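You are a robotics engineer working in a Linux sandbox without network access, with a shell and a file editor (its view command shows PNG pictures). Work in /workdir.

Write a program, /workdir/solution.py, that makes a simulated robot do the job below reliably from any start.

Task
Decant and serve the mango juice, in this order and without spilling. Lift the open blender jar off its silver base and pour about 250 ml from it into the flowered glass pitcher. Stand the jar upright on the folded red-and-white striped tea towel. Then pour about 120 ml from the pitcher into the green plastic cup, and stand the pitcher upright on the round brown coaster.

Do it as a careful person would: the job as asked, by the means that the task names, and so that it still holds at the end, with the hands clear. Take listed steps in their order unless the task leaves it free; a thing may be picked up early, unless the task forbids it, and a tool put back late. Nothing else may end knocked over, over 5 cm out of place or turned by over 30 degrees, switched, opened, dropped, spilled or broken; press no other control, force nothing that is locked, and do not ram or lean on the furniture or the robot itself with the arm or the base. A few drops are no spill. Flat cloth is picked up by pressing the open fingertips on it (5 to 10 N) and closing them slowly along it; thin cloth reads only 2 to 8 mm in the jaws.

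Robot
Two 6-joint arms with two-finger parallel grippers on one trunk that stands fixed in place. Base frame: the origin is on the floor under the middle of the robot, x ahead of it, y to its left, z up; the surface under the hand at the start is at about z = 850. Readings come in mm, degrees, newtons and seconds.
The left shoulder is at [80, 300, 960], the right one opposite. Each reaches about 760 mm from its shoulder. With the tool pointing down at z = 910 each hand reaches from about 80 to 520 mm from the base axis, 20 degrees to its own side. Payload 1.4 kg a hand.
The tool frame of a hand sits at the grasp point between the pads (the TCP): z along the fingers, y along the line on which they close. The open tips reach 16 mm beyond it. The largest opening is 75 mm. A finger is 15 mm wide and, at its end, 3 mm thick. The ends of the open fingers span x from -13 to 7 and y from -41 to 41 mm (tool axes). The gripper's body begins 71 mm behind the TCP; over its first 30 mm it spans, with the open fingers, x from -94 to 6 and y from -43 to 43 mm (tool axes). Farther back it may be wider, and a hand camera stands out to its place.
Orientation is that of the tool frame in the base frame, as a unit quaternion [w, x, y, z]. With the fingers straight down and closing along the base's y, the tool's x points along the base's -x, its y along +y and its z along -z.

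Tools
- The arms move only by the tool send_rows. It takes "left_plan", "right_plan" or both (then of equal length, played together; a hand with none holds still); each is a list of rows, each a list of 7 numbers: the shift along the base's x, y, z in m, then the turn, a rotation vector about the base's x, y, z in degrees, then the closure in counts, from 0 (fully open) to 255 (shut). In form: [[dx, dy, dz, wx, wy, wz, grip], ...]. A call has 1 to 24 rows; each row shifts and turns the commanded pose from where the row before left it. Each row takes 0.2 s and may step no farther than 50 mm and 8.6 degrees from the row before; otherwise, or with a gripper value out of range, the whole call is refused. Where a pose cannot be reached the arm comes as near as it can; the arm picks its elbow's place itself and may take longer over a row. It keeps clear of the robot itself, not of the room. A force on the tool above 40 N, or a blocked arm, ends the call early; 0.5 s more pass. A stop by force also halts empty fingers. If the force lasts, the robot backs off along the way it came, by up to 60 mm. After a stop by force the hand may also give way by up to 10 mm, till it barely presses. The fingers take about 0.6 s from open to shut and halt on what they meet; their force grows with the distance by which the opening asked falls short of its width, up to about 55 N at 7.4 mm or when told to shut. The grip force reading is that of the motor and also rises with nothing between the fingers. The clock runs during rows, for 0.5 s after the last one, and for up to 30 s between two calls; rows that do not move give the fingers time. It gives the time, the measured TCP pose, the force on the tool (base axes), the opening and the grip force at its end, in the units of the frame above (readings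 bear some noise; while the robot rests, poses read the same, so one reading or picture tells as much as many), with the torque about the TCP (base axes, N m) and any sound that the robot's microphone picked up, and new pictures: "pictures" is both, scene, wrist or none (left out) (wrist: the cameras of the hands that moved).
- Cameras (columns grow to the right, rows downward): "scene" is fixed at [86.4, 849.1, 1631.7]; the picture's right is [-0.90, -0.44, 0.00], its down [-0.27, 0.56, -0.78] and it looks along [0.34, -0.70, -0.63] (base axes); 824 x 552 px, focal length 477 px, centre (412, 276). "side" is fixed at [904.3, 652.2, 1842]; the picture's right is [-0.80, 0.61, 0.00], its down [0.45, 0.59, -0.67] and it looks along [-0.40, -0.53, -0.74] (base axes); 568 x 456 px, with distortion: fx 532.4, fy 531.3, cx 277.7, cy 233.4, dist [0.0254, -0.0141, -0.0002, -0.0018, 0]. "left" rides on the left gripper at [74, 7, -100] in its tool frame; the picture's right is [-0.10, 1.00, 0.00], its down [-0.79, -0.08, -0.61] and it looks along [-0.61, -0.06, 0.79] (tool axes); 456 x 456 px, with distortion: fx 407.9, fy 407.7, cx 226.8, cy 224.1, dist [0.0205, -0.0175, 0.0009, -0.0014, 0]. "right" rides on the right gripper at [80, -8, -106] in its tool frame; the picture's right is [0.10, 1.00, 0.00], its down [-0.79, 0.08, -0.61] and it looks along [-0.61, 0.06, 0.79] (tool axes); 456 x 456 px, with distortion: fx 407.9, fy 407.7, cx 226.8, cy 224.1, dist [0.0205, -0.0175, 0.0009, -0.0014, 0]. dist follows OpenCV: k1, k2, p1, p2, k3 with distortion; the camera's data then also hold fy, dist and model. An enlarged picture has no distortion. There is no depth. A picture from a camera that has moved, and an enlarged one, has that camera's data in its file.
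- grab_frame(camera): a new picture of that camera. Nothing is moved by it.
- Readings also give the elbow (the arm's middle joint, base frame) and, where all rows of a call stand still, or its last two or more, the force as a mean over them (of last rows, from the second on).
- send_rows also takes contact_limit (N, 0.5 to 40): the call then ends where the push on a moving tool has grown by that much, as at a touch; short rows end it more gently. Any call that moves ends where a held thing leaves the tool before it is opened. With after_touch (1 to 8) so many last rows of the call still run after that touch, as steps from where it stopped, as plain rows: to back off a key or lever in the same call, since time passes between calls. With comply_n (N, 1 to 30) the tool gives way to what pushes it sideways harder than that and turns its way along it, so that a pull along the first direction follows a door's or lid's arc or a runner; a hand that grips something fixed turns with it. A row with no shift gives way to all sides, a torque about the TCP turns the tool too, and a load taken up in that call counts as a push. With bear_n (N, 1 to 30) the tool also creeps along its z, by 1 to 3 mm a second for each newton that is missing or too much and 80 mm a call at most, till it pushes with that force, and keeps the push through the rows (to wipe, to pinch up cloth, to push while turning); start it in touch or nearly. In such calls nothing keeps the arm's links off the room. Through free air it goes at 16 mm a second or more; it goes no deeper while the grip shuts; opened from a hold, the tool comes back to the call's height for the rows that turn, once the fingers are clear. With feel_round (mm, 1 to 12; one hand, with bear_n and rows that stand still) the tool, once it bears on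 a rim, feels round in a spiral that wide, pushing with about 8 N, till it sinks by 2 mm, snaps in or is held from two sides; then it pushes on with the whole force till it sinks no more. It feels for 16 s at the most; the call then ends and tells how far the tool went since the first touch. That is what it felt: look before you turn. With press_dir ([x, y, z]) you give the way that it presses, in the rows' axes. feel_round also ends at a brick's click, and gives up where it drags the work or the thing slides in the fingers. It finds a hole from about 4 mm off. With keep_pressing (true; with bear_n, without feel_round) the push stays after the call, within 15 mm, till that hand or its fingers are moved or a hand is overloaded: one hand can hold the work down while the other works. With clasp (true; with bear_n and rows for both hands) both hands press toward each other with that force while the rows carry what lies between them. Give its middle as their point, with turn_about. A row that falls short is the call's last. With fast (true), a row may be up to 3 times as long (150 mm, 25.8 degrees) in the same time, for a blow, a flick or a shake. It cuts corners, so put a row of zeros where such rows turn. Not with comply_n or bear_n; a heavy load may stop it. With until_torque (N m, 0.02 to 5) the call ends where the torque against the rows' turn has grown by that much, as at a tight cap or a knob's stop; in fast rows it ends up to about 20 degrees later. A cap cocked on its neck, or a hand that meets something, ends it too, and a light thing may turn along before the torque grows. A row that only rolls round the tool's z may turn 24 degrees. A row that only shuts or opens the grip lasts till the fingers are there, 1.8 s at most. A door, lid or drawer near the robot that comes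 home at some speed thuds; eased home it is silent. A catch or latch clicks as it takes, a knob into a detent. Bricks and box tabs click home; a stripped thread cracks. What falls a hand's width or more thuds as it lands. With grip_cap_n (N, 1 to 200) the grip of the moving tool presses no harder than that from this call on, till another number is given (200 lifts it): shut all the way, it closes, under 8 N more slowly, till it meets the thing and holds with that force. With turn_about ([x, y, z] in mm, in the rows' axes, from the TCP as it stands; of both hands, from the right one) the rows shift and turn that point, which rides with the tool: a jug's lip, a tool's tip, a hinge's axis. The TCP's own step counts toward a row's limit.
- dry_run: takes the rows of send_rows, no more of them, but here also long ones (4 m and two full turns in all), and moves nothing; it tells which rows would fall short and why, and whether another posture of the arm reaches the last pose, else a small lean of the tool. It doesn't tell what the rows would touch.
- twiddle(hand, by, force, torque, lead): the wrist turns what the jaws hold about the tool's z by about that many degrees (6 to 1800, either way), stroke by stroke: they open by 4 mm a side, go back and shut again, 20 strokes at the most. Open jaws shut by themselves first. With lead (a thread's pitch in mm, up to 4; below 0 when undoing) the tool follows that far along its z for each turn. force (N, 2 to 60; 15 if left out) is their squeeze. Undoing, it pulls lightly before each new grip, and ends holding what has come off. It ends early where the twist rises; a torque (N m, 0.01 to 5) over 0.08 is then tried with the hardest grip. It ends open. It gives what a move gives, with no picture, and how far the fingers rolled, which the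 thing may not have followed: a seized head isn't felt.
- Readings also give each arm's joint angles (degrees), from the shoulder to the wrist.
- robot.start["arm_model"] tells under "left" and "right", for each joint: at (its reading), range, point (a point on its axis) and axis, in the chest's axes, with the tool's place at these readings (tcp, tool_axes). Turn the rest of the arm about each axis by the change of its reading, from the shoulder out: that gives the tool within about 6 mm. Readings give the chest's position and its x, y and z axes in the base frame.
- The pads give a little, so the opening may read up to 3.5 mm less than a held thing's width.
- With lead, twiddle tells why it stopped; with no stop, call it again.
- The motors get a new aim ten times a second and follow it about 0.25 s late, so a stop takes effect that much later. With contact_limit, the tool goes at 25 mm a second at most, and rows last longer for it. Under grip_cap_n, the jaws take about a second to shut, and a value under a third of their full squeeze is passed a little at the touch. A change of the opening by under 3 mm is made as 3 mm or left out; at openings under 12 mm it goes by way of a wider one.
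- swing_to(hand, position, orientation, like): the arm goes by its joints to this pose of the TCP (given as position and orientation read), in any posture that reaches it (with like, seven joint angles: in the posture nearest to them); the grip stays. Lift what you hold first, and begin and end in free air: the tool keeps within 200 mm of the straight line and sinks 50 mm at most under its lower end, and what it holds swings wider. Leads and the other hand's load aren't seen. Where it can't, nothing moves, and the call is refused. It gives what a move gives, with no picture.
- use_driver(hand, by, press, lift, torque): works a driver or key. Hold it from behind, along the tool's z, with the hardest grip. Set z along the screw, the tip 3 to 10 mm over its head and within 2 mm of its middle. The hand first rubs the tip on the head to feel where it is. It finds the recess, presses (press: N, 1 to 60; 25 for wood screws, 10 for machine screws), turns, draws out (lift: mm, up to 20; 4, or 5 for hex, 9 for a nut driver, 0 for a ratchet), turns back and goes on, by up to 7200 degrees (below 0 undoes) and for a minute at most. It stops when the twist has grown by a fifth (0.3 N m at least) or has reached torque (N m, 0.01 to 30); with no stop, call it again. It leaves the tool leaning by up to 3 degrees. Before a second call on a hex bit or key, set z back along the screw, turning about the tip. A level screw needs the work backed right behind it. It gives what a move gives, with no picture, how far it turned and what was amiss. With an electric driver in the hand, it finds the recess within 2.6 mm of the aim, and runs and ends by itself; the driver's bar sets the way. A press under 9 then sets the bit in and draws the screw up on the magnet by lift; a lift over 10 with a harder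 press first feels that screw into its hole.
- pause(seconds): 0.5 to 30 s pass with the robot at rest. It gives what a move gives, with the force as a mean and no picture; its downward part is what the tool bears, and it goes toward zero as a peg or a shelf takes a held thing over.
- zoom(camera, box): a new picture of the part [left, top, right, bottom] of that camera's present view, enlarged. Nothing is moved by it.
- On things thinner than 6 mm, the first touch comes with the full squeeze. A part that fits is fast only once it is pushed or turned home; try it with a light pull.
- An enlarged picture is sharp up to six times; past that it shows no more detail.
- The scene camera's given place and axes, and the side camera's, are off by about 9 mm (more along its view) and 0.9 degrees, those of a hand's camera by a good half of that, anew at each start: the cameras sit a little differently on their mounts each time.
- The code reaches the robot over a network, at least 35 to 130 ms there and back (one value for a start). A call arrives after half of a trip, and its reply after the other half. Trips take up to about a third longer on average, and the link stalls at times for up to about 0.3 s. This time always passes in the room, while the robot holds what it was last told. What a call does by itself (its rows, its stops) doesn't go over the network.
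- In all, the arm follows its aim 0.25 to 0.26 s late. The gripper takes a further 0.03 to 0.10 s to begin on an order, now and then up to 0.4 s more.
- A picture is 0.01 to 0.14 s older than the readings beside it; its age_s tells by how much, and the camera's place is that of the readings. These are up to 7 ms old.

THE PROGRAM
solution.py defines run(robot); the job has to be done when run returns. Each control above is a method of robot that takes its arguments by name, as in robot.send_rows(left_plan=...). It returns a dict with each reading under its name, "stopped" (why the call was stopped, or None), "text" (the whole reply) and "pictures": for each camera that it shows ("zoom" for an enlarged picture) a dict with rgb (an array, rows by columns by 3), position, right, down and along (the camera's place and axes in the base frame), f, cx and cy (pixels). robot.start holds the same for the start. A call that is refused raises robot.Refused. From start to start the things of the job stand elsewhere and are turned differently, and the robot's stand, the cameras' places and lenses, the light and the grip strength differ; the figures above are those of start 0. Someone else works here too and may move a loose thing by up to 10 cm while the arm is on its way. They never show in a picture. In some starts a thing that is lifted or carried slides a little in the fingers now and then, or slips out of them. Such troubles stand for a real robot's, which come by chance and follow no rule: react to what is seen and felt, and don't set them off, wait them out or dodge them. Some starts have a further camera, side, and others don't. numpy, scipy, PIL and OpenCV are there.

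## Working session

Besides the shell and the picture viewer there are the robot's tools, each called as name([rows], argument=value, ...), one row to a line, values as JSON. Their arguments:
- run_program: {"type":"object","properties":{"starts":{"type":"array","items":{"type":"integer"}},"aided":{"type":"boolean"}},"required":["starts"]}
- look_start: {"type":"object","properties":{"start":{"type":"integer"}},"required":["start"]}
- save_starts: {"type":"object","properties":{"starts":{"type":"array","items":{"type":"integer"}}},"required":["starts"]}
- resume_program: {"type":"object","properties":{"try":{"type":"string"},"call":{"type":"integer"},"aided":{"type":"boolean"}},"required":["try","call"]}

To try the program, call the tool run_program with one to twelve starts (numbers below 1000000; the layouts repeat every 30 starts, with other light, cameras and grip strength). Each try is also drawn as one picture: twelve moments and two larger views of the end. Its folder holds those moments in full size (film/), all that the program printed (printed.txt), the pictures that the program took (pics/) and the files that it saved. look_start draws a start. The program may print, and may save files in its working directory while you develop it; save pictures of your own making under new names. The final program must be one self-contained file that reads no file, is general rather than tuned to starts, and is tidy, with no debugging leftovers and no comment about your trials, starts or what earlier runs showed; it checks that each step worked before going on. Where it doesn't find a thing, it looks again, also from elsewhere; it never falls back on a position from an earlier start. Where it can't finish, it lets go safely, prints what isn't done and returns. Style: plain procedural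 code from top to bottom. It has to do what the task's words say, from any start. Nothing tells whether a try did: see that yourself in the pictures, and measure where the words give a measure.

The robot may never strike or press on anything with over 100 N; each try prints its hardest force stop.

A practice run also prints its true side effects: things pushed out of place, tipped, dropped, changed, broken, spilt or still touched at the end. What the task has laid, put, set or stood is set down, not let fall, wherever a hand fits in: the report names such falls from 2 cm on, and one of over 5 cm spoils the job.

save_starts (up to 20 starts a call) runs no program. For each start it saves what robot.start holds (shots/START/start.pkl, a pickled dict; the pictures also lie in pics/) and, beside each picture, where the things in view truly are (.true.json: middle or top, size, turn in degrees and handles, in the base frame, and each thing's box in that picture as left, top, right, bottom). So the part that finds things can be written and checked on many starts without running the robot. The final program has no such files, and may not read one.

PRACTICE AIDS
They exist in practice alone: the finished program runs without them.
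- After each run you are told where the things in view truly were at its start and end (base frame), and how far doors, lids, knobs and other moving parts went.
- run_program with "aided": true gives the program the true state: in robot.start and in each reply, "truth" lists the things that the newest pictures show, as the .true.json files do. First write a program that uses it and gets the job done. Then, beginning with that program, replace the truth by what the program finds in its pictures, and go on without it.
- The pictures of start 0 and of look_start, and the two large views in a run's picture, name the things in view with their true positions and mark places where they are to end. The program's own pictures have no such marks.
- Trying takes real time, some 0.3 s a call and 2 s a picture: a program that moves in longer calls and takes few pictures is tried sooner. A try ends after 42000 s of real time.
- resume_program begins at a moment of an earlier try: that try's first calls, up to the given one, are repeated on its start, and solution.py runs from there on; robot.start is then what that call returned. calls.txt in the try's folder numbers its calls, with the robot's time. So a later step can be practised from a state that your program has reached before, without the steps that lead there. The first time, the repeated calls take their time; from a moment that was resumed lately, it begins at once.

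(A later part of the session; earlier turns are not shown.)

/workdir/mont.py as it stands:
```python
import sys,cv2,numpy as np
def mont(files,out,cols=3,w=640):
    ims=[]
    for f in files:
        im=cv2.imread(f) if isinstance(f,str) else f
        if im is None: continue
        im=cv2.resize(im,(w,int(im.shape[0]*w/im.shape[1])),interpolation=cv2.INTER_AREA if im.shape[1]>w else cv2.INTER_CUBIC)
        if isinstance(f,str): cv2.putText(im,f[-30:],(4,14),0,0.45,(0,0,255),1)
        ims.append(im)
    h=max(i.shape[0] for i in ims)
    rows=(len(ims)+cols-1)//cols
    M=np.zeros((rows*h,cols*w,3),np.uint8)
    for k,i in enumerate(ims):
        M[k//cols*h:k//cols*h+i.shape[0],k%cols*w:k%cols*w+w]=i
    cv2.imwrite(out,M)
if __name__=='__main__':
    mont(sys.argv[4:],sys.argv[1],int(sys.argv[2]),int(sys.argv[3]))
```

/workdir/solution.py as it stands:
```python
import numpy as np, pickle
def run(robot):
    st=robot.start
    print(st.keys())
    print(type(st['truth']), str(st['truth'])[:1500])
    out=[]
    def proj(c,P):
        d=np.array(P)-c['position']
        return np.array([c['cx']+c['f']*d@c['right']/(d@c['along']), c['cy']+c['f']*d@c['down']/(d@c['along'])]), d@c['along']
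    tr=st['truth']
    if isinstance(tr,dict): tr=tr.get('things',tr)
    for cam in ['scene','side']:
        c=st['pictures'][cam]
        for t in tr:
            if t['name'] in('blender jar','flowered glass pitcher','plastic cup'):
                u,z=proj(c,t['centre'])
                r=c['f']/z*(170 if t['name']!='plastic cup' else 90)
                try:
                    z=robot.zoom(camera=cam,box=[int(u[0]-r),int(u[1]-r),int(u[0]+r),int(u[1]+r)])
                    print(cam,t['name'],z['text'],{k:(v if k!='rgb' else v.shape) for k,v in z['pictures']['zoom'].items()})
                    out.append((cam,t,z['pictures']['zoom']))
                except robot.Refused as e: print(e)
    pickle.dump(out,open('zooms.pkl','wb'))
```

View /workdir/v/a.jpg

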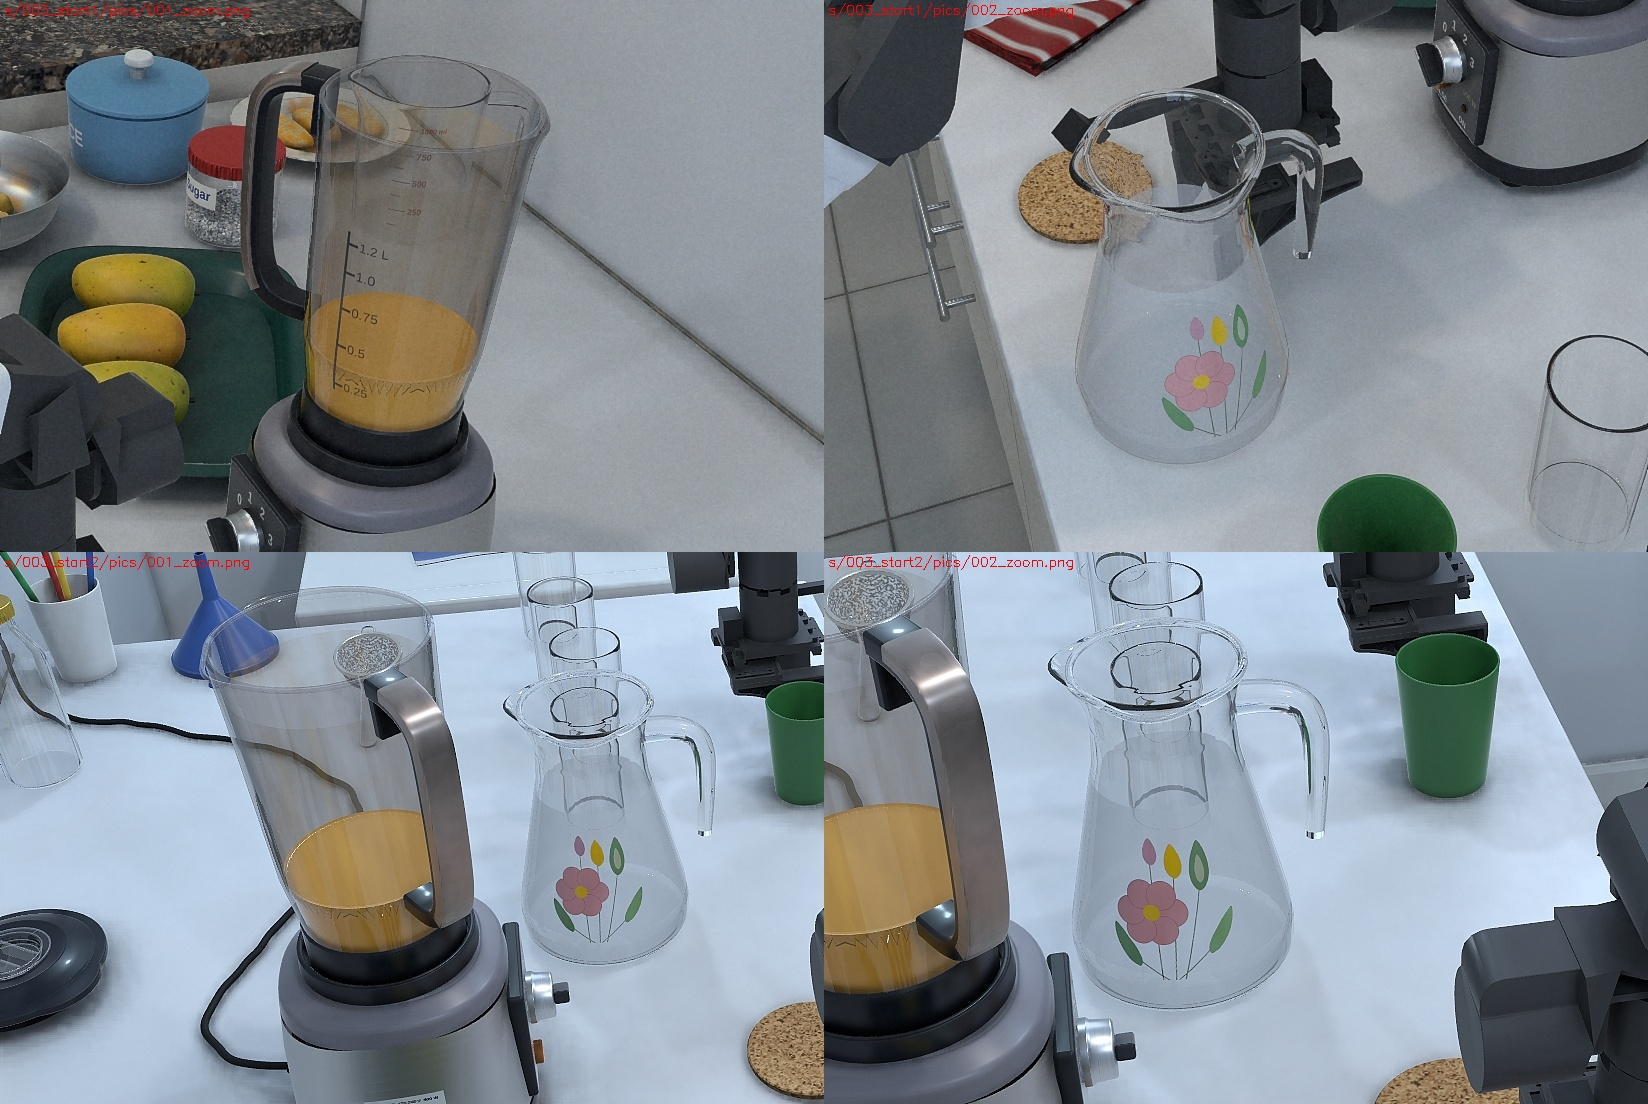

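```bash
cd /workdir; mkdir -p dev; cat > dev/kin.py <<'E'
import numpy as np
from scipy.spatial.transform import Rotation as Rot
SIDE={'left':1.0,'right':-1.0}
L1,L2,L3,L4,LX=264.0,252.3,74.0,166.4,43.7
BEND=13.76
LO=np.array([-148,-88,2,-88,2,-118.]);HI=np.array([173,118,175,88,178,118.])
def rot(axis,deg):
    a=np.asarray(axis,float); return Rot.from_rotvec(a/np.linalg.norm(a)*np.radians(deg)).as_matrix()
def tool_R(yaw,pitch,roll=0):
    "z points along yaw, pitch degrees below level; x down when roll=0"
    R0=np.array([[0,0,1],[0,1,0],[-1,0,0.]])
    return rot([0,0,1],yaw)@rot([0,1,0],pitch)@R0@rot([0,0,1],roll)
def ik(hand,p,R):
    "p (...,3), R (...,3,3) -> q (...,6), stretch (...), points"
    s=SIDE[hand]
    x,y,z=R[...,:,0],R[...,:,1],R[...,:,2]
    W=p-L4*z-LX*x
    d=W-np.array([60,300*s,960.])
    b=np.arctan2(d[...,1],d[...,0])
    u=np.stack([np.cos(b),np.sin(b),0*b],-1); n=np.stack([-np.sin(b),np.cos(b),0*b],-1)
    zn=(z*n).sum(-1)
    ph=np.arctan2((z*u).sum(-1),z[...,2])
    ph=np.where(ph<-np.pi/2+0.5,ph+2*np.pi,ph)
    r=np.hypot(d[...,0],d[...,1])-20-L3*np.sin(ph); h=d[...,2]-L3*np.cos(ph)
    D=np.hypot(r,h)
    e=np.arccos(np.clip((D*D-L1*L1-L2*L2)/(2*L1*L2),-1,1))
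    q2=np.arctan2(r,h)-np.arctan2(L2*np.sin(e),L1+L2*np.cos(e))
    q3=e+np.radians(BEND)
    q4=ph-q2-q3
    a5=u*np.cos(ph)[...,None]+np.array([0,0,-1.])*np.sin(ph)[...,None]
    q6=np.arctan2((a5*y).sum(-1),(a5*x).sum(-1))
    q=np.degrees(np.stack([-s*b,q2,q3,q4,np.pi/2+s*np.arcsin(np.clip(zn,-1,1)),s*q6],-1))
    return q,D
def margin(hand,p,R):
    q,D=ik(hand,p,R)
    return np.minimum(np.minimum(q-LO,HI-q).min(-1),(L1+L2-D))
def fk_model(m,q7):
    R=np.eye(3);t=np.zeros(3)
    for a,pt,q0,q in zip(m['axis'],m['point'],m['at'],q7):
        if np.linalg.norm(a)<.5: continue
        Ri=rot(a,q-q0); pt=np.array(pt)
        t=t+R@(pt-Ri@pt); R=R@Ri
    return R@np.array(m['tcp'])+t+[0,0,960],R@np.array(m['tool_axes']).T
if __name__=='__main__':
    import pickle
    d=pickle.load(open('shots/0/start.pkl','rb'))
    for h in SIDE:
        for q in ([10,30,0,80,20,120,40],[-30,60,0,40,-30,50,-70]):
            p,R=fk_model(d['arm_model'][h],q); print(h,q,np.round(ik(h,p,R)[0],1))
E
python3 dev/kin.py
cat > dev/truth.py <<'E'
import json,glob,numpy as np
def things(s):
    T={}
    for f in glob.glob(f'/workdir/shots/{s}/pics/*.true.json'):
        for t in json.load(open(f))['things']:
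            T.setdefault(t['name'],t)
    return T
def layout(s):
    T=things(s%30); o={}
    j=T['blender jar']; o['jar']=np.array(j['centre'][:2])+[13,-20]; o['jyaw']=123.
    p=T['flowered glass pitcher']; a=np.radians(p['yaw']); o['pit']=np.array(p['centre'][:2])-16.5*np.array([np.cos(a),np.sin(a)]); o['pyaw']=p['yaw']
    o['cup']=np.array(T['plastic cup']['centre'][:2]); o['coaster']=np.array(T['coaster']['centre'][:2]); o['towel']=np.array(T['folded tea towel']['centre'][:2]); o['tyaw']=T['folded tea towel']['yaw']
    return o
E
cat > dev/reach1.py <<'E'
import sys; sys.path.insert(0,'dev')
from kin import *; from truth import *
seen=set()
for s in range(30):
    o=layout(s); k=tuple(o['jar'])
    if k in seen: continue
    seen.add(k)
    print(s,k)
    for h in SIDE:
      for name,yaw in(('side',33),('side-15',18),('side+15',48),('plane',-57),('plane+15',-42)):
        line=''
        for z in (1100,1150):
          for pitch in(-30,-15,0,15):
            p=np.array([*(o['jar']+104*np.array([np.cos(np.radians(123)),np.sin(np.radians(123))])),z])
            R=tool_R(yaw,pitch)
            line+=f"{min(margin(h,p,R),margin(h,p+[0,0,30],R)):6.0f}"
          line+=' |'
        if max(float(x) for x in line.replace('|','').split())>-15: print('   ',h,name.ljust(9),line)
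E
python3 dev/reach1.py
```

```text
left [10, 30, 0, 80, 20, 120, 40] [ 10.   30.   80.1  20.  120.   40. ]
left [-30, 60, 0, 40, -30, 50, -70] [-30.  60.  40. -30.  50. -70.]
right [10, 30, 0, 80, 20, 120, 40] [ 10.   30.   80.1  19.9 120.   40. ]
right [-30, 60, 0, 40, -30, 50, -70] [-30.  60.  40. -30.  50. -70.]
0 (np.float64(790.0), np.float64(150.0))
    left side          17    32     8   -39 |    20    15   -15   -66 |
    left side-15       17    41    33   -14 |    25    41     9   -41 |
    left side+15      -18    -8   -26   -78 |   -26   -23   -47  -105 |
    left plane        -11    -3   -22   -73 |   -20   -18   -43  -100 |
    left plane+15      17    36    11   -36 |    24    19   -12   -63 |
1 (np.float64(790.0), np.float64(-150.0))
    left plane+15     -12   -13   -37   -80 |   -23   -29   -58  -105 |
    right side          26    36     9   -36 |    26    18   -14   -62 |
    right side-15       26    42    15   -31 |    32    23    -8   -57 |
    right side+15       16    16    -9   -53 |     5    -1   -31   -79 |
3 (np.float64(790.0), np.float64(200.0))
    left side          16    41    18   -28 |    24    26    -5   -56 |
    left side-15       17    41    41    -6 |    25    49    16   -34 |
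    left side+15        0     7   -13   -63 |    -9    -8   -35   -90 |
    left plane        -25   -14   -30   -85 |   -33   -28   -51  -111 |
    left plane+15      16    29     5   -42 |    16    12   -18   -69 |
4 (np.float64(790.0), np.float64(250.0))
    left side          16    41    25   -21 |    25    33     1   -49 |
    left side-15       17    41    44    -3 |    25    51    19   -31 |
    left side+15       13    18    -4   -52 |     4     2   -27   -79 |
    left plane+15      12    17    -5   -53 |     3     1   -27   -80 |
8 (np.float64(740.0), np.float64(0.0))
    left side           5    13    -6   -59 |    -4    -2   -29   -86 |
    left side-15       12    38    26   -21 |    20    34     3   -49 |
    left plane         12    38    24   -24 |    20    31     0   -52 |
    left plane+15      13    38    49     2 |    22    48    24   -27 |
    right side          25    23    -3   -48 |    13     5   -26   -74 |
    right side-15       18    16    -9   -53 |     7    -1   -31   -79 |
    right side+15       16    14   -11   -55 |     5    -3   -33   -81 |
13 (np.float64(790.0), np.float64(100.0))
    left side          12    16    -7   -54 |     3     0   -29   -80 |
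    left side-15       18    43    21   -25 |    27    29    -2   -52 |
    left plane         -3     3   -18   -66 |   -12   -12   -40   -93 |
    left plane+15      19    38    13   -33 |    27    21   -10   -60 |
14 (np.float64(740.0), np.float64(100.0))
    left side           5    32    32   -15 |    13    35    11   -43 |
    left side-15        8    34    51    15 |    17    44    38   -14 |
    left side+15        3    14     0   -61 |    -5    -0   -23   -89 |
    left plane          4    31    28   -24 |    12    31     4   -52 |
    left plane+15       8    34    46     9 |    16    43    32   -20 |
20 (np.float64(790.0), np.float64(350.0))
    left side          20    43    26   -20 |    28    34     2   -48 |
    left side-15       20    43    38    -9 |    28    47    13   -37 |
    left side+15       20    26     2   -44 |    14     9   -21   -71 |
22 (np.float64(740.0), np.float64(-100.0))
    left side-15       -8    -3   -24   -71 |   -17   -18   -46   -97 |
    left plane         23    28     3   -42 |    18    11   -19   -68 |
    left plane+15      22    45    23   -23 |    30    31    -1   -50 |
    right side          19    43    38    -9 |    28    46    13   -37 |
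    right side-15       19    43    38    -8 |    28    47    14   -36 |
    right side+15       19    43    24   -22 |    28    32     0   -49 |
29 (np.float64(790.0), np.float64(-250.0))
    right side          20    43    26   -20 |    28    34     2   -48 |
    right side-15       20    43    38    -9 |    28    47    13   -37 |
    right side+15       20    26     2   -44 |    14     9   -21   -71 |
```

```bash
cd /workdir; cat > dev/mot.py <<'E'
import pickle
from scipy.spatial.transform import Slerp
S={}
LOG=[]
def pose(h,r=None):
    r=r or S['last']; q=r[h+'_orientation']
    return np.array(r[h+'_position'],float),Rot.from_quat([q[1],q[2],q[3],q[0]]).as_matrix()
def init(robot):
    S['robot']=robot; S['last']=robot.start
    for h in SIDE: S[h]=pose(h); S[h+'g']=0 if robot.start[h+'_gripper_width']>70 else 255
def note(tag,r):
    LOG.append((tag,{k:v for k,v in r.items() if k not in('text','arm_model')},{h:S[h] for h in SIDE}))
def fk(hand,q):
    s=SIDE[hand]; q=np.radians(q); b=-s*q[0]
    u=np.array([np.cos(b),np.sin(b),0]); n=np.array([-np.sin(b),np.cos(b),0]); up=np.array([0,0,1.])
    dirn=lambda a:u*np.sin(a)+up*np.cos(a)
    sh=np.array([60,300*s,960.])+20*u
    el=sh+L1*dirn(q[1]); wr=el+L2*dirn(q[1]+q[2]-np.radians(BEND)); ph=q[1]+q[2]+q[3]
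    W=wr+L3*dirn(ph); a5=dirn(ph+np.pi/2); t=s*(q[4]-np.pi/2)
    z=dirn(ph)*np.cos(t)+n*np.sin(t); y0=np.cross(z,a5); r=s*q[5]
    x=a5*np.cos(r)-y0*np.sin(r); y=np.cross(z,x)
    return W+L4*z+LX*x,np.stack([x,y,z],1)
def send(h,poses,grip=None,tag='',**kw):
    if grip is not None: S[h+'g']=grip
    rows=[];p0,R0=S[h]
    for p,R in poses:
        rows.append([*((p-p0)/1000),*np.degrees(Rot.from_matrix(R@R0.T).as_rotvec()),int(S[h+'g'])]); p0,R0=p,R
    for i in range(0,len(rows),24):
        last=i+24>=len(rows)
        k=dict(kw)
        if not last: k.pop('pictures',None)
        r=S['robot'].send_rows(**{h+'_plan':[[float(v) for v in x[:6]]+[x[6]] for x in rows[i:i+24]]},**k)
        S['last']=r; S[h]=poses[min(i+24,len(rows))-1]
        if r['stopped']:
            print('STOPPED',tag,r['stopped']); S[h]=pose(h); break
    note(tag,r)
    return r
def line(h,p,R,step=25,turn=6,**kw):
    p0,R0=S[h]; p=np.array(p,float); rv=Rot.from_matrix(R@R0.T).as_rotvec()
    n=int(max(1,np.ceil(np.linalg.norm(p-p0)/step),np.ceil(np.degrees(np.linalg.norm(rv))/turn)))
    return send(h,[(p0+(p-p0)*t,Rot.from_rotvec(rv*t).as_matrix()@R0) for t in np.arange(1,n+1)/n],**kw)
def joint(h,p,R,**kw):
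    q0=ik(h,*S[h])[0]; q1=ik(h,np.array(p,float),R)[0]
    n=int(np.abs(q1-q0).sum()/7)+1
    return send(h,[fk(h,q0+(q1-q0)*t) for t in np.arange(1,n+1)/n],**kw)
def err(h):
    p,R=pose(h); return np.round(p-S[h][0],1),np.round(np.degrees(Rot.from_matrix(R@S[h][1].T).as_rotvec()),1)
def show(h,tag=''):
    r=S['last']; print(tag,'t',r['time_s'],'p',r[h+'_position'],'err',*err(h),'F',r[h+'_force'],'M',r[h+'_moment'],'w',r[h+'_gripper_width'],r[h+'_grip_force'])
def settle(h,p,R,n=3,**kw):
    p=np.array(p,float)
    for i in range(n):
        pm,Rm=pose(h); dp=p-pm; dR=R@Rm.T
        if np.linalg.norm(dp)<1.5 and Rot.from_matrix(dR).magnitude()<0.01: break
        line(h,S[h][0]+dp,dR@S[h][1],**kw)
def truth(name,r=None):
    for t in (r or S['last']).get('truth',[]):
        if t['name']==name: return t
def zoom(cam,box,tag=''):
    r=S['robot'].zoom(camera=cam,box=[int(b) for b in box]); note(tag,r); return r
def grab(cam,tag=''):
    r=S['robot'].grab_frame(camera=cam); note(tag,r); return r
def proj(c,P):
    d=np.asarray(P,float)-c['position']; z=d@c['along']
    return np.stack([c['cx']+c['f']*(d@c['right'])/z, c['cy']+c['f']*(d@c['down'])/z],-1)
def zoom_at(cam,P,rad,tag=''):
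    c=S['robot'].start['pictures'][cam]; u=proj(c,P); r=c['f']*rad/((np.array(P)-c['position'])@c['along'])
    H,W=c['rgb'].shape[:2]
    return zoom(cam,[max(0,u[0]-r),max(0,u[1]-r),min(W,u[0]+r),min(H,u[1]+r)],tag)
def U(a): return np.array([np.cos(np.radians(a)),np.sin(np.radians(a)),0])
def cam_pose(h,eye,at,roll=0):
    "tool pose which puts the hand camera at eye, looking at a point"
    d=np.array(at,float)-eye; yaw=np.degrees(np.arctan2(d[1],d[0])); pit=-np.degrees(np.arctan2(d[2],np.hypot(d[0],d[1])))
    R=tool_R(yaw,pit,roll)@rot([0,1,0],37.6)
    return np.array(eye,float)-R@np.array([77,0,-103.]),R
def run(robot):
    init(robot)
    try: main(robot)
    finally: pickle.dump(LOG,open('log.pkl','wb'))
E
cat > mk.sh <<'E'
#!/bin/bash
# build an experiment: kinematics + motion helpers + script
(sed '/^if __name__/,$d' dev/kin.py; cat dev/mot.py; for f in "$@"; do cat $f; done) > solution.py
E
chmod +x mk.sh
cat > dev/e1.py <<'E'
def main(robot):
    h='right'
    P=truth('flowered glass pitcher'); c=np.array(P['centre'])-16.5*U(P['yaw'])
    for h in SIDE:
        p,R=S[h]
        line(h,p+[0,0,100],R); show(h,'up')
        line(h,p+[0,0,100],R); show(h,'zero')
        line(h,p+[0,0,100],R); show(h,'zero')
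        line(h,p+[0,0,102],R); show(h,'2up')
        line(h,p+[0,0,104],R); show(h,'2up')
        print(S['last']['text'])
    h='right'
    eye=np.array([330,-110,960.]); p,R=cam_pose(h,eye,[c[0],c[1],1000]); print(p,margin(h,p,R))
    joint(h,[350,-300,1100],tool_R(0,45)); show(h)
    joint(h,p+[0,0,100],R); show(h)
    line(h,p,R,pictures='both'); show(h)
    zoom(h,[0,0,228,228]);zoom(h,[228,0,456,228]);zoom(h,[0,228,228,456]);zoom(h,[228,228,456,456])
    line(h,p+[0,0,100],R,pictures='wrist')
    h='left'
    eye=np.array([480,120,1100.]); p,R=cam_pose(h,eye,[780,170,1130]); print(p,margin(h,p,R))
    joint(h,[350,300,1150],tool_R(0,45)); show(h)
    joint(h,p,R,pictures='both'); show(h)
    zoom(h,[0,0,456,456]);
    zoom(h,[114,0,342,228]);zoom(h,[114,228,342,456])
E
./mk.sh dev/e1.py; python3 - <<'E'
exec(open('solution.py').read())
for h in SIDE:
    q=np.array([10,30,80,20,120,40.]); print(np.round(ik(h,*fk(h,q))[0],2))
p,R=cam_pose('right',np.array([330,-110,960.]),[559,51,1000]); print(p,margin('right',p,R),ik('right',p,R))
p,R=cam_pose('left',np.array([480,120,1100.]),[780,170,1130]); print(p,margin('left',p,R),ik('left',p,R))
E
```

```text
[ 10.  30.  80.  20. 120.  40.]
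[ 10.  30.  80.  20. 120.  40.]
[434.34633521 -36.63860276 976.36910878] 53.277730248214226 (array([ 3.51338831e+01,  3.16060706e+00,  1.21722270e+02, -5.41492159e+00,
        9.00213201e+01,  1.20465711e-02]), np.float64(303.7584827836914))
[ 606.40289737  141.06714956 1110.79271727] 15.106226534029872 (array([ 22.52663367,  36.77231174,  41.55540276,  48.01749139,
       116.70660268,  18.29799106]), np.float64(501.1937734659701))
```

```bash
cd /workdir; sed -i 's/eye=np.array(\[480,120,1100.\]); p,R=cam_pose(h,eye,\[780,170,1130\])/eye=np.array([440,140,1130.]); p,R=cam_pose(h,eye,[780,220,1130])/' dev/e1.py; ./mk.sh dev/e1.py
```

```text
(no output)
```

run_program(starts=[3], aided=true)

```text
start 3: the program ran to its end; ended at 30 s after 24 calls; force stops 0; side effects: none; picture: runs/004_start3/film.png
truly, at the start (base frame, mm): blender jar middle [777.0, 220.0, 1116.0], turned 123.0 degrees; flowered glass pitcher middle [539.0, 72.0, 958.0], turned 101.0 degrees; folded tea towel middle [469.0, 348.0, 858.0], turned 93.0 degrees; plastic cup middle [535.0, -108.0, 900.0], turned -18.0 degrees; coaster middle [378.0, 166.0, 853.0], turned -175.0 degrees; drinking glass middle [625.0, -250.0, 912.0], turned -70.0 degrees; drinking glass middle [640.0, -370.0, 912.0], turned -50.0 degrees; drinking glass middle [635.0, -130.0, 912.0], turned -90.0 degrees; drinking glass middle [650.0, -500.0, 912.0], turned -30.0 degrees; blender speed dial middle [695.0, 200.0, 936.0], turned to 0.0 degrees (shut 0.0, open 120.0); mango middle [718.0, 448.0, 883.0], turned -28.0 degrees; blender base middle [790.0, 200.0, 931.0], turned -90.0 degrees; mango middle [750.0, 527.0, 884.0], turned -20.0 degrees; left counter cupboard door middle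 [364.0, 143.0, 485.0], turned to 0.0 degrees (shut 0.0, open 108.0); green tray middle [781.0, 514.0, 864.0], turned -115.0 degrees; top counter drawer middle [563.0, 690.0, 735.0], slid to 0.0 (shut 0.0, open 475.0)
truly, at the end (base frame, mm): blender jar middle [777.0, 220.0, 1116.0], turned 123.0 degrees; flowered glass pitcher middle [539.0, 72.0, 958.0], turned 101.0 degrees; folded tea towel middle [469.0, 348.0, 858.0], turned 93.0 degrees; plastic cup middle [535.0, -108.0, 900.0], turned -18.0 degrees; coaster middle [378.0, 166.0, 853.0], turned -175.0 degrees; blender speed dial middle [695.0, 200.0, 936.0], turned to 0.0 degrees (shut 0.0, open 120.0); drinking glass middle [635.0, -130.0, 912.0], turned -90.0 degrees; blender base middle [790.0, 200.0, 931.0], turned -90.0 degrees; drinking glass middle [625.0, -250.0, 912.0], turned -70.0 degrees; mango middle [718.0, 448.0, 883.0], turned -28.0 degrees; drinking glass middle [640.0, -370.0, 912.0], turned -50.0 degrees
truly, parts that move: blender speed dial turns from 0 (shut) to 120 (open) degrees: 0 at the start, 0 to 0 on the way, 0 at the end; left counter cupboard door turns from 0 (shut) to 108 (open) degrees: 0 at the start, 0 to 0 on the way, 0 at the end; top counter drawer slides from 0 (shut) to 475 (open) mm: 0 at the start, 0 to 0 on the way, 0 at the end
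t_force: [0.1, 0.8, 0.5]
right_moment: [0.01, -0.01, 0.0]
right_gripper_width: 75.1
right_grip_force: 0.0
right_joint angles: [-0.2, 26.8, 0.0, 93.2, 59.7, 90.5, -0.2]
right_elbow: [199.1, -299.8, 1195.9]
left joints allow a turn about the tool's z of: [120.0, -120.0]
chest position: [-0.0, -0.0, 959.9]
chest axes: [[1.0, 0.0, 0.0], [0.0, 1.0, 0.0], [0.0, 0.0, 1.0]]
up t 6.2 p [399.1, -302.6, 980.4] err [ 0.9 -0.1 -4.2] [-0.   0.6 -0. ] F [-2.2, -0.1, -2.6] M [-0.02, -0.05, 0.01] w 75.1 0.0
zero t 7.0 p [398.8, -302.7, 980.6] err [ 0.6 -0.2 -4. ] [-0.   0.6 -0. ] F [-0.8, -1.1, -2.0] M [0.02, -0.04, 0.0] w 75.1 0.1
zero t 7.9 p [398.9, -302.7, 980.7] err [ 0.7 -0.2 -3.9] [-0.   0.6 -0. ] F [0.0, -0.7, -2.3] M [-0.04, -0.05, 0.0] w 75.1 0.1
2up t 8.7 p [398.5, -302.7, 981.8] err [ 0.3 -0.2 -4.8] [-0.   0.6 -0. ] F [0.3, 1.0, -1.7] M [-0.02, -0.05, -0.05] w 75.1 0.1
2up t 9.6 p [398.1, -303.0, 984.0] err [-0.1 -0.5 -4.6] [-0.   0.6 -0. ] F [-0.5, 0.5, -2.2] M [0.02, -0.04, 0.02] w 75.1 0.1
time_s: 9.6
left_position: [396.5, 302.5, 985.0]
left_orientation: [-0.005, 0.0, 1.0, 0.001]
left_force: [0.1, 0.0, -2.8]
left_moment: [0.01, -0.04, -0.01]
left_gripper_width: 75.1
left_grip_force: 0.0
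left_joint angles: [-0.3, 25.1, 0.0, 72.8, 82.7, 90.1, -0.3]
left_elbow: [191.9, 301.1, 1199.0]
right_position: [398.1, -303.0, 984.0]
right_orientation: [-0.003, -0.001, 1.0, -0.004]
right_force: [-0.5, 0.5, -2.2]
right_moment: [0.02, -0.04, 0.02]
right_gripper_width: 75.1
right_grip_force: 0.1
right_joint angles: [-0.2, 25.3, 0.0, 72.7, 82.4, 90.5, -0.3]
right_elbow: [193.0, -300.0, 1199.0]
right joints allow a turn about the tool's z of: [120.0, -120.0]
chest position: [-0.0, -0.0, 959.9]
chest axes: [[1.0, 0.0, 0.0], [0.0, 1.0, 0.0], [0.0, 0.0, 1.0]]
[430.4283263  -31.5108997  977.07666274] 53.017648165645184
 t 13.4 p [349.5, -300.0, 1100.6] err [-0.5  0.   0.6] [-0.2  0.5  0.2] F [2.0, -2.0, 2.5] M [-0.02, 0.1, 0.03] w 75.1 0.0
 t 17.0 p [429.3, -34.3, 1075.4] err [-1.1 -2.8 -1.7] [-0.   0.4 -0.6] F [-1.9, -2.3, 0.1] M [-0.08, 0.08, -0.01] w 75.1 0.0
 t 18.5 p [431.0, -31.4, 982.7] err [0.6 0.1 5.6] [ 0.4 -0.4 -0.5] F [1.5, 0.2, 3.2] M [-0.06, 0.12, 0.0] w 75.1 0.1
[ 565.16880402  169.4514833  1128.16135066] 12.792057891878642
 t 23.6 p [350.3, 300.3, 1149.7] err [ 0.3  0.3 -0.3] [ 0.1  0.4 -0.1] F [-0.3, 1.5, -1.9] M [0.05, 0.0, -0.06] w 75.1 0.1
 t 29.8 p [562.7, 171.5, 1128.9] err [-2.5  2.   0.7] [ 0.1  0.4 -0.4] F [-2.6, 0.3, -0.3] M [0.04, 0.1, -0.05] w 75.1 0.0
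```

```bash
cd /workdir; ls runs/004_start3/pics | grep png; cd runs/004_start3/pics; python3 /workdir/mont.py /workdir/v/a.jpg 4 456 $(ls *.png | grep -v ^000 | grep -v scene | grep -v side)
```

```text
000_left.png
000_right.png
000_scene.png
000_side.png
015_right.png
015_scene.png
016_zoom.png
017_zoom.png
018_zoom.png
019_zoom.png
020_right.png
025_left.png
025_scene.png
026_zoom.png
027_zoom.png
028_zoom.png
```

View /workdir/v/a.jpg

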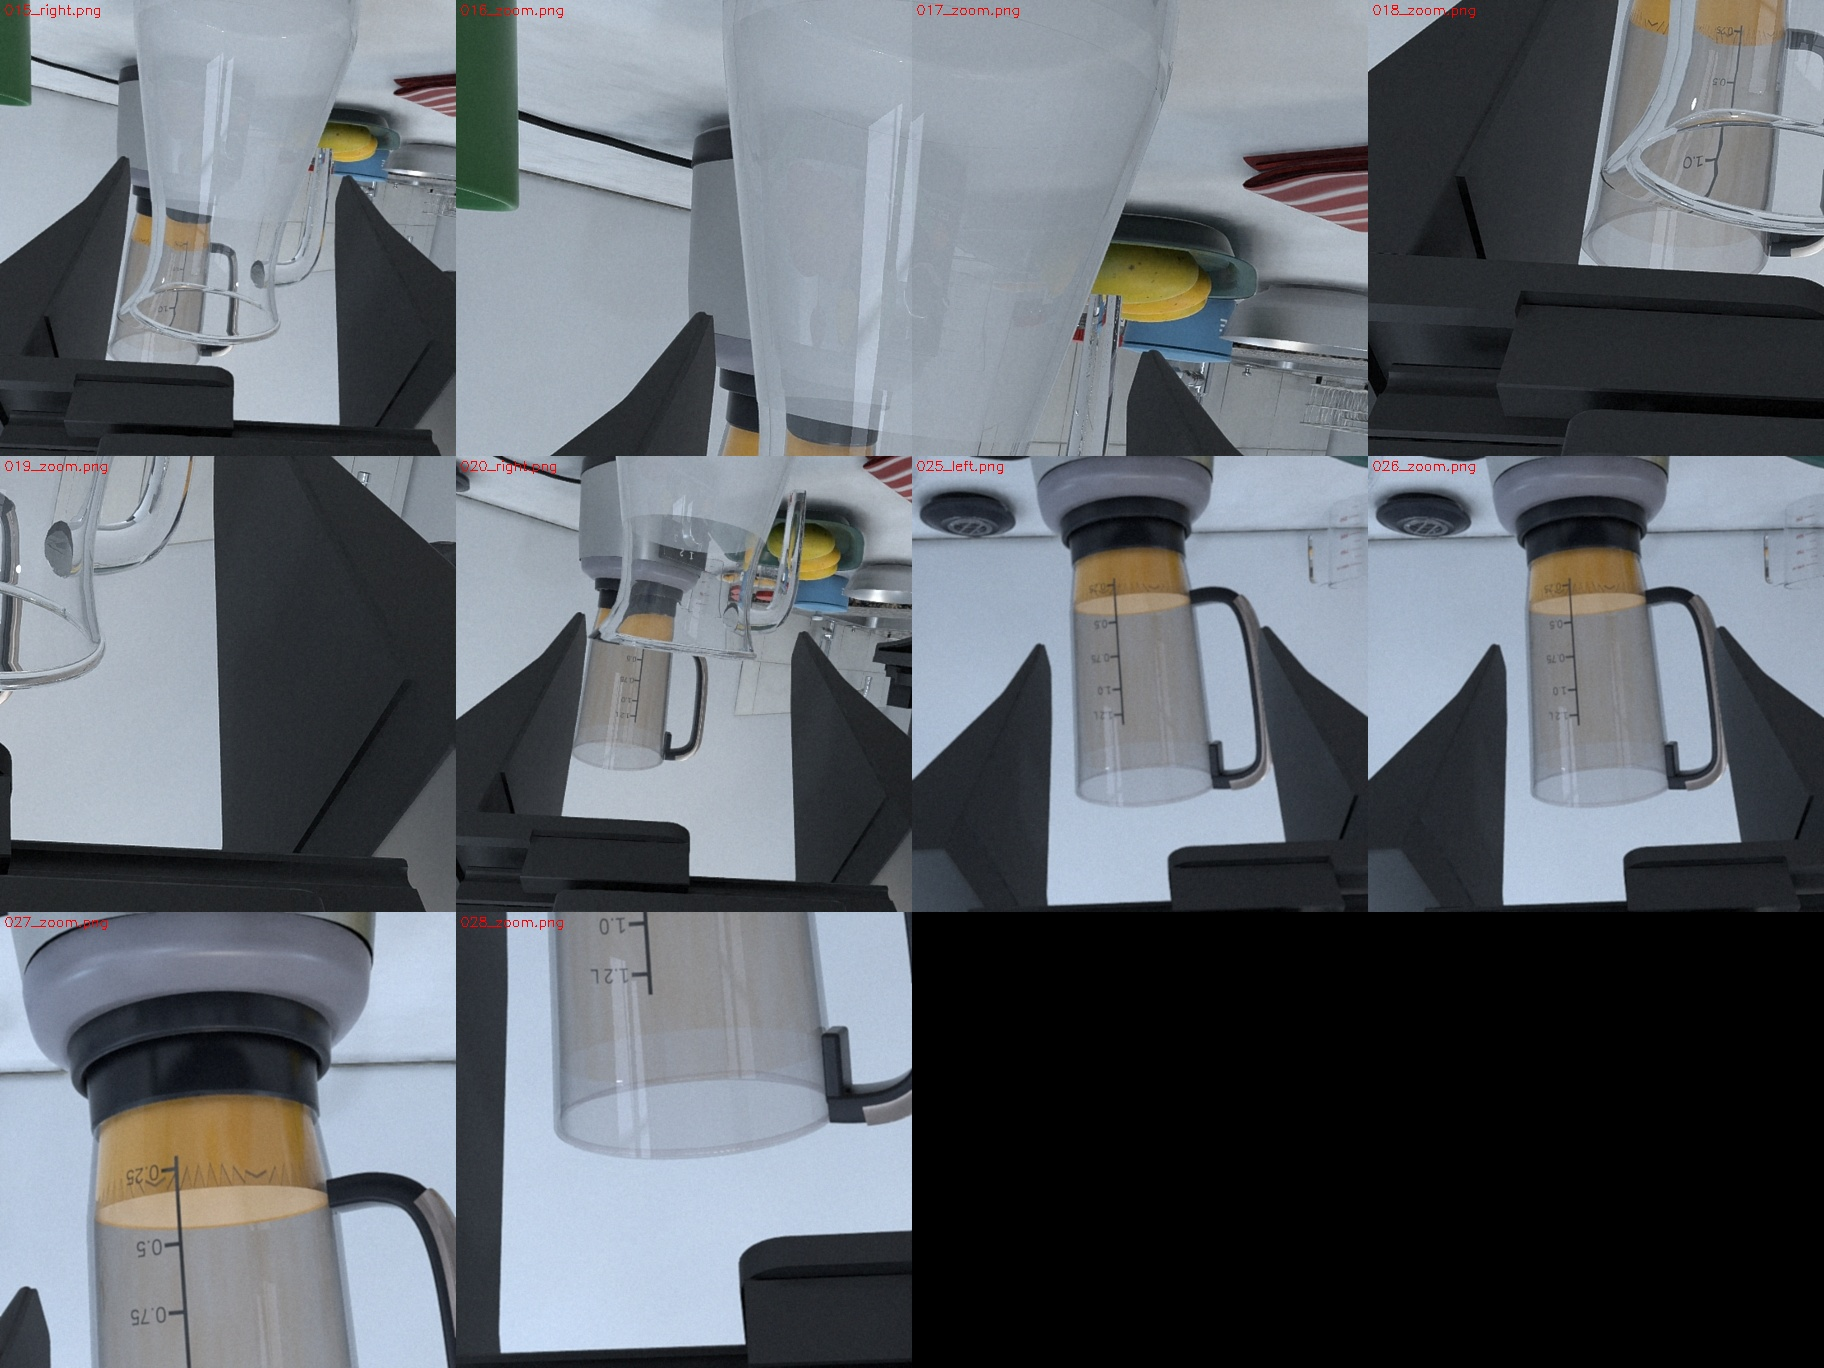

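```bash
cd /workdir; cat > dev/vis.py <<'E'
import json,cv2,numpy as np
def load(png):
    c=json.load(open(png[:-4]+'.json')); c={k:(np.array(v,float) if isinstance(v,list) else v) for k,v in c.items()}
    c['rgb']=cv2.imread(png)[:,:,::-1].copy(); return c
def proj(c,P):
    d=np.asarray(P,float)-c['position']; z=d@c['along']
    x,y=(d@c['right'])/z,(d@c['down'])/z
    if 'dist' in c:
        k1,k2,p1,p2,_=c['dist']; r=x*x+y*y; g=1+k1*r+k2*r*r
        x,y=x*g+2*p1*x*y+p2*(r+2*x*x),y*g+p1*(r+2*y*y)+2*p2*x*y
    return np.stack([c['cx']+c['f']*x,c['cy']+c.get('fy',c['f'])*y],-1)
def U(a): return np.array([np.cos(np.radians(a)),np.sin(np.radians(a)),0])
def rect(c,o,eu,ev,ur,vr,s=3,grid=10):
    u=np.arange(ur[0],ur[1],1/s); v=np.arange(vr[1],vr[0],-1/s)
    P=np.array(o,float)+u[None,:,None]*np.array(eu)+v[:,None,None]*np.array(ev)
    uv=proj(c,P).astype(np.float32)-0.5
    im=cv2.remap(np.ascontiguousarray(c['rgb'][:,:,::-1]),uv[...,0],uv[...,1],cv2.INTER_CUBIC)
    if grid:
      for a in range(int(np.ceil(ur[0]/grid))*grid,int(ur[1]),grid):
        for b in range(int(np.ceil(vr[0]/grid))*grid,int(vr[1]),grid):
            x,y=int((a-ur[0])*s),int((vr[1]-b)*s)
            cv2.circle(im,(x,y),2 if a%(5*grid)==0 and b%(5*grid)==0 else 0,(0,0,255),-1)
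            if a%(2*grid)==0 and b-grid<vr[0]: cv2.putText(im,str(a),(x-10,im.shape[0]-3),0,.35,(0,0,255))
            if b%(2*grid)==0 and a-grid<ur[0]: cv2.putText(im,str(b),(0,y+3),0,.35,(0,0,255))
    return im
E
python3 - <<'E'
import sys; sys.path.insert(0,'dev')
from vis import *
a=rect(load('runs/004_start3/pics/026_zoom.png'),[790,200,1000],U(123),[0,0,1],(-90,140),(-20,260))
b=rect(load('runs/003_start2/pics/002_zoom.png'),[640.3,-32.6,850],U(171),[0,0,1],(-100,130),(-40,240))
c=rect(load('runs/003_start1/pics/001_zoom.png'),[790,-150,1000],U(123),[0,0,1],(-110,130),(-20,260))
cv2.imwrite('v/a.png',np.hstack([a,b]))
E
```

```text
(no output)
```

View /workdir/v/a.png

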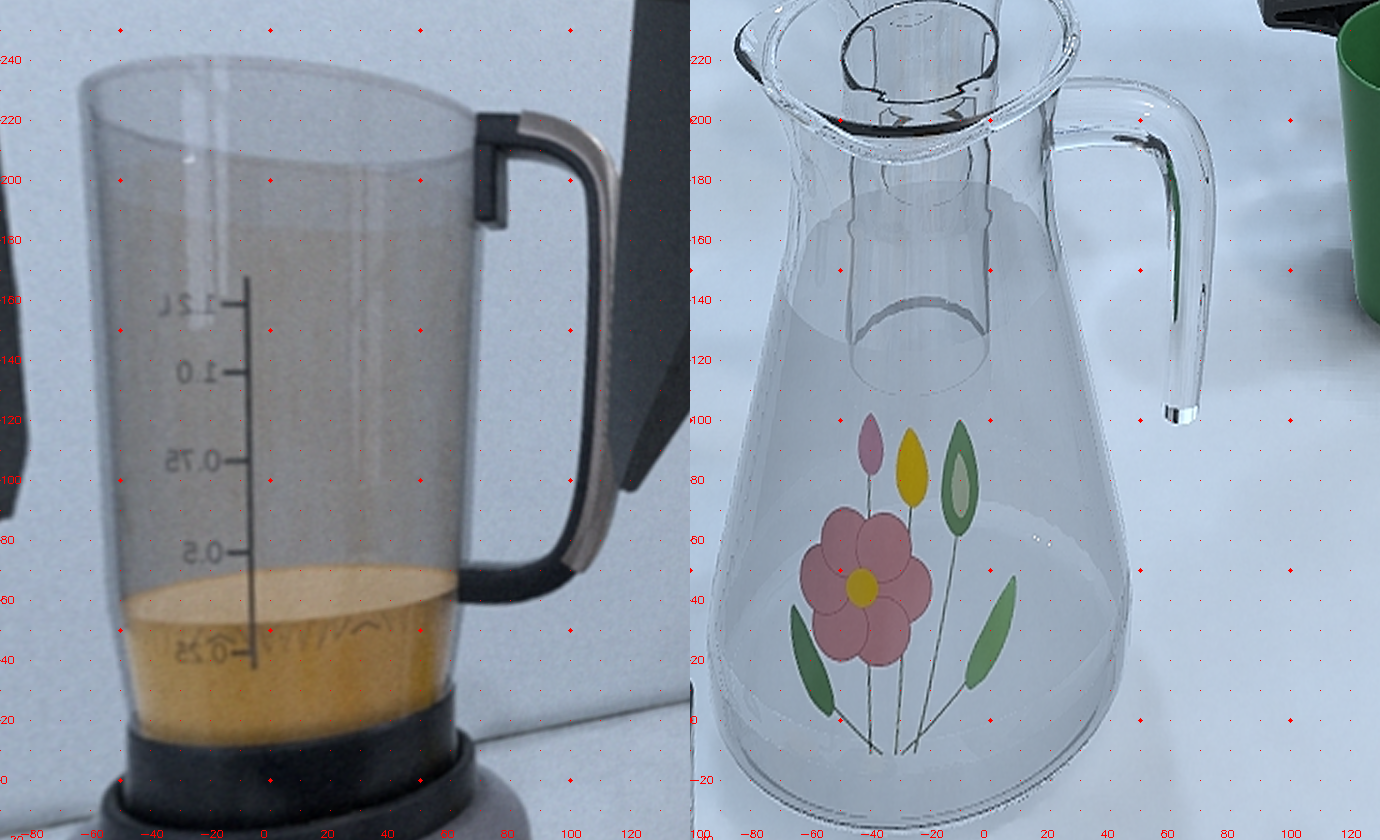

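```bash
cd /workdir; cat > dev/e2.py <<'E'
def G(w): return int(round(255*(1-w/75)))
def tr(name):
    t=truth(name); 
    print('    ',t and {k:v for k,v in t.items() if k not in('name','size')})
def main(robot):
    P=truth('flowered glass pitcher'); c=np.array(P['centre'])-16.5*U(P['yaw'])
    J=truth('blender jar'); T=truth('folded tea towel'); ax=np.array([*J['centre'][:2],1000.])-24*U(123)
    h='left'; up=np.array([0,0,1.])
    line(h,S[h][0]+[0,0,100],S[h][1])
    g=ax+105*U(123)+130*up+5*U(33); R=tool_R(33,-10); print(margin(h,g,R))
    joint(h,[400,250,1200],tool_R(10,10),grip=G(44))
    joint(h,g-70*U(33),R); settle(h,g-70*U(33),R); line(h,*S[h],pictures='both'); show(h,'pre')
    line(h,S[h][0]+40*U(33),S[h][1],step=10,pictures='wrist'); show(h,'pre')
    line(h,S[h][0]+30*U(33),S[h][1],step=10,pictures='both'); show(h,'in'); tr('blender jar')
    send(h,[S[h]]*5,grip=255,pictures='both'); show(h,'shut'); tr('blender jar')
    for k in range(3):
        line(h,S[h][0]+20*up,S[h][1],step=5,pictures='both'); show(h,'lift'); tr('blender jar')
    zoom_at('scene',ax+170*up,200)
    # jar frame relative to the tool
    Rj=rot(up,123); Rr=R.T@Rj; lip=R.T@(ax+Rj@np.array([-64,0,232.])-g)
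    def at(lp,yaw,th):
        Rj=rot(up,yaw)@rot([0,1,0],-th); Rt=Rj@Rr.T
        return np.array(lp)-Rt@lip,Rt
    l0=np.array([c[0],c[1],1066.])
    line(h,*at(l0+[40,80,230],100,0),step=12,pictures='both'); show(h,'moved'); tr('blender jar')
    for th,b,z in((25,60,150),(50,35,90),(65,15,50),(70,15,45)):
        p,Rt=at(l0+b*U(90)+z*up,90,th); print(margin(h,p,Rt))
        line(h,p,Rt,step=10,turn=3,pictures='both'); show(h,f'th{th}'); tr('blender jar')
    zoom_at('scene',l0,250)
    for th in range(72,86,2):
        line(h,*at(l0+15*U(90)+45*up,90,th),turn=.5); S['last']=robot.pause(seconds=2); show(h,f'th{th}')
        S['last']=zoom_at('scene',l0-30*up,200)|{k:v for k,v in S['last'].items() if k not in('truth','pictures')}; tr('blender jar')
    for th,b,z in((65,15,50),(50,35,90),(25,60,150),(0,100,150)):
        line(h,*at(l0+b*U(90)+z*up,90,th),step=10,turn=3,pictures='both'); show(h,f'th{th}'); tr('blender jar')
E
./mk.sh dev/e2.py
```

```text
(no output)
```

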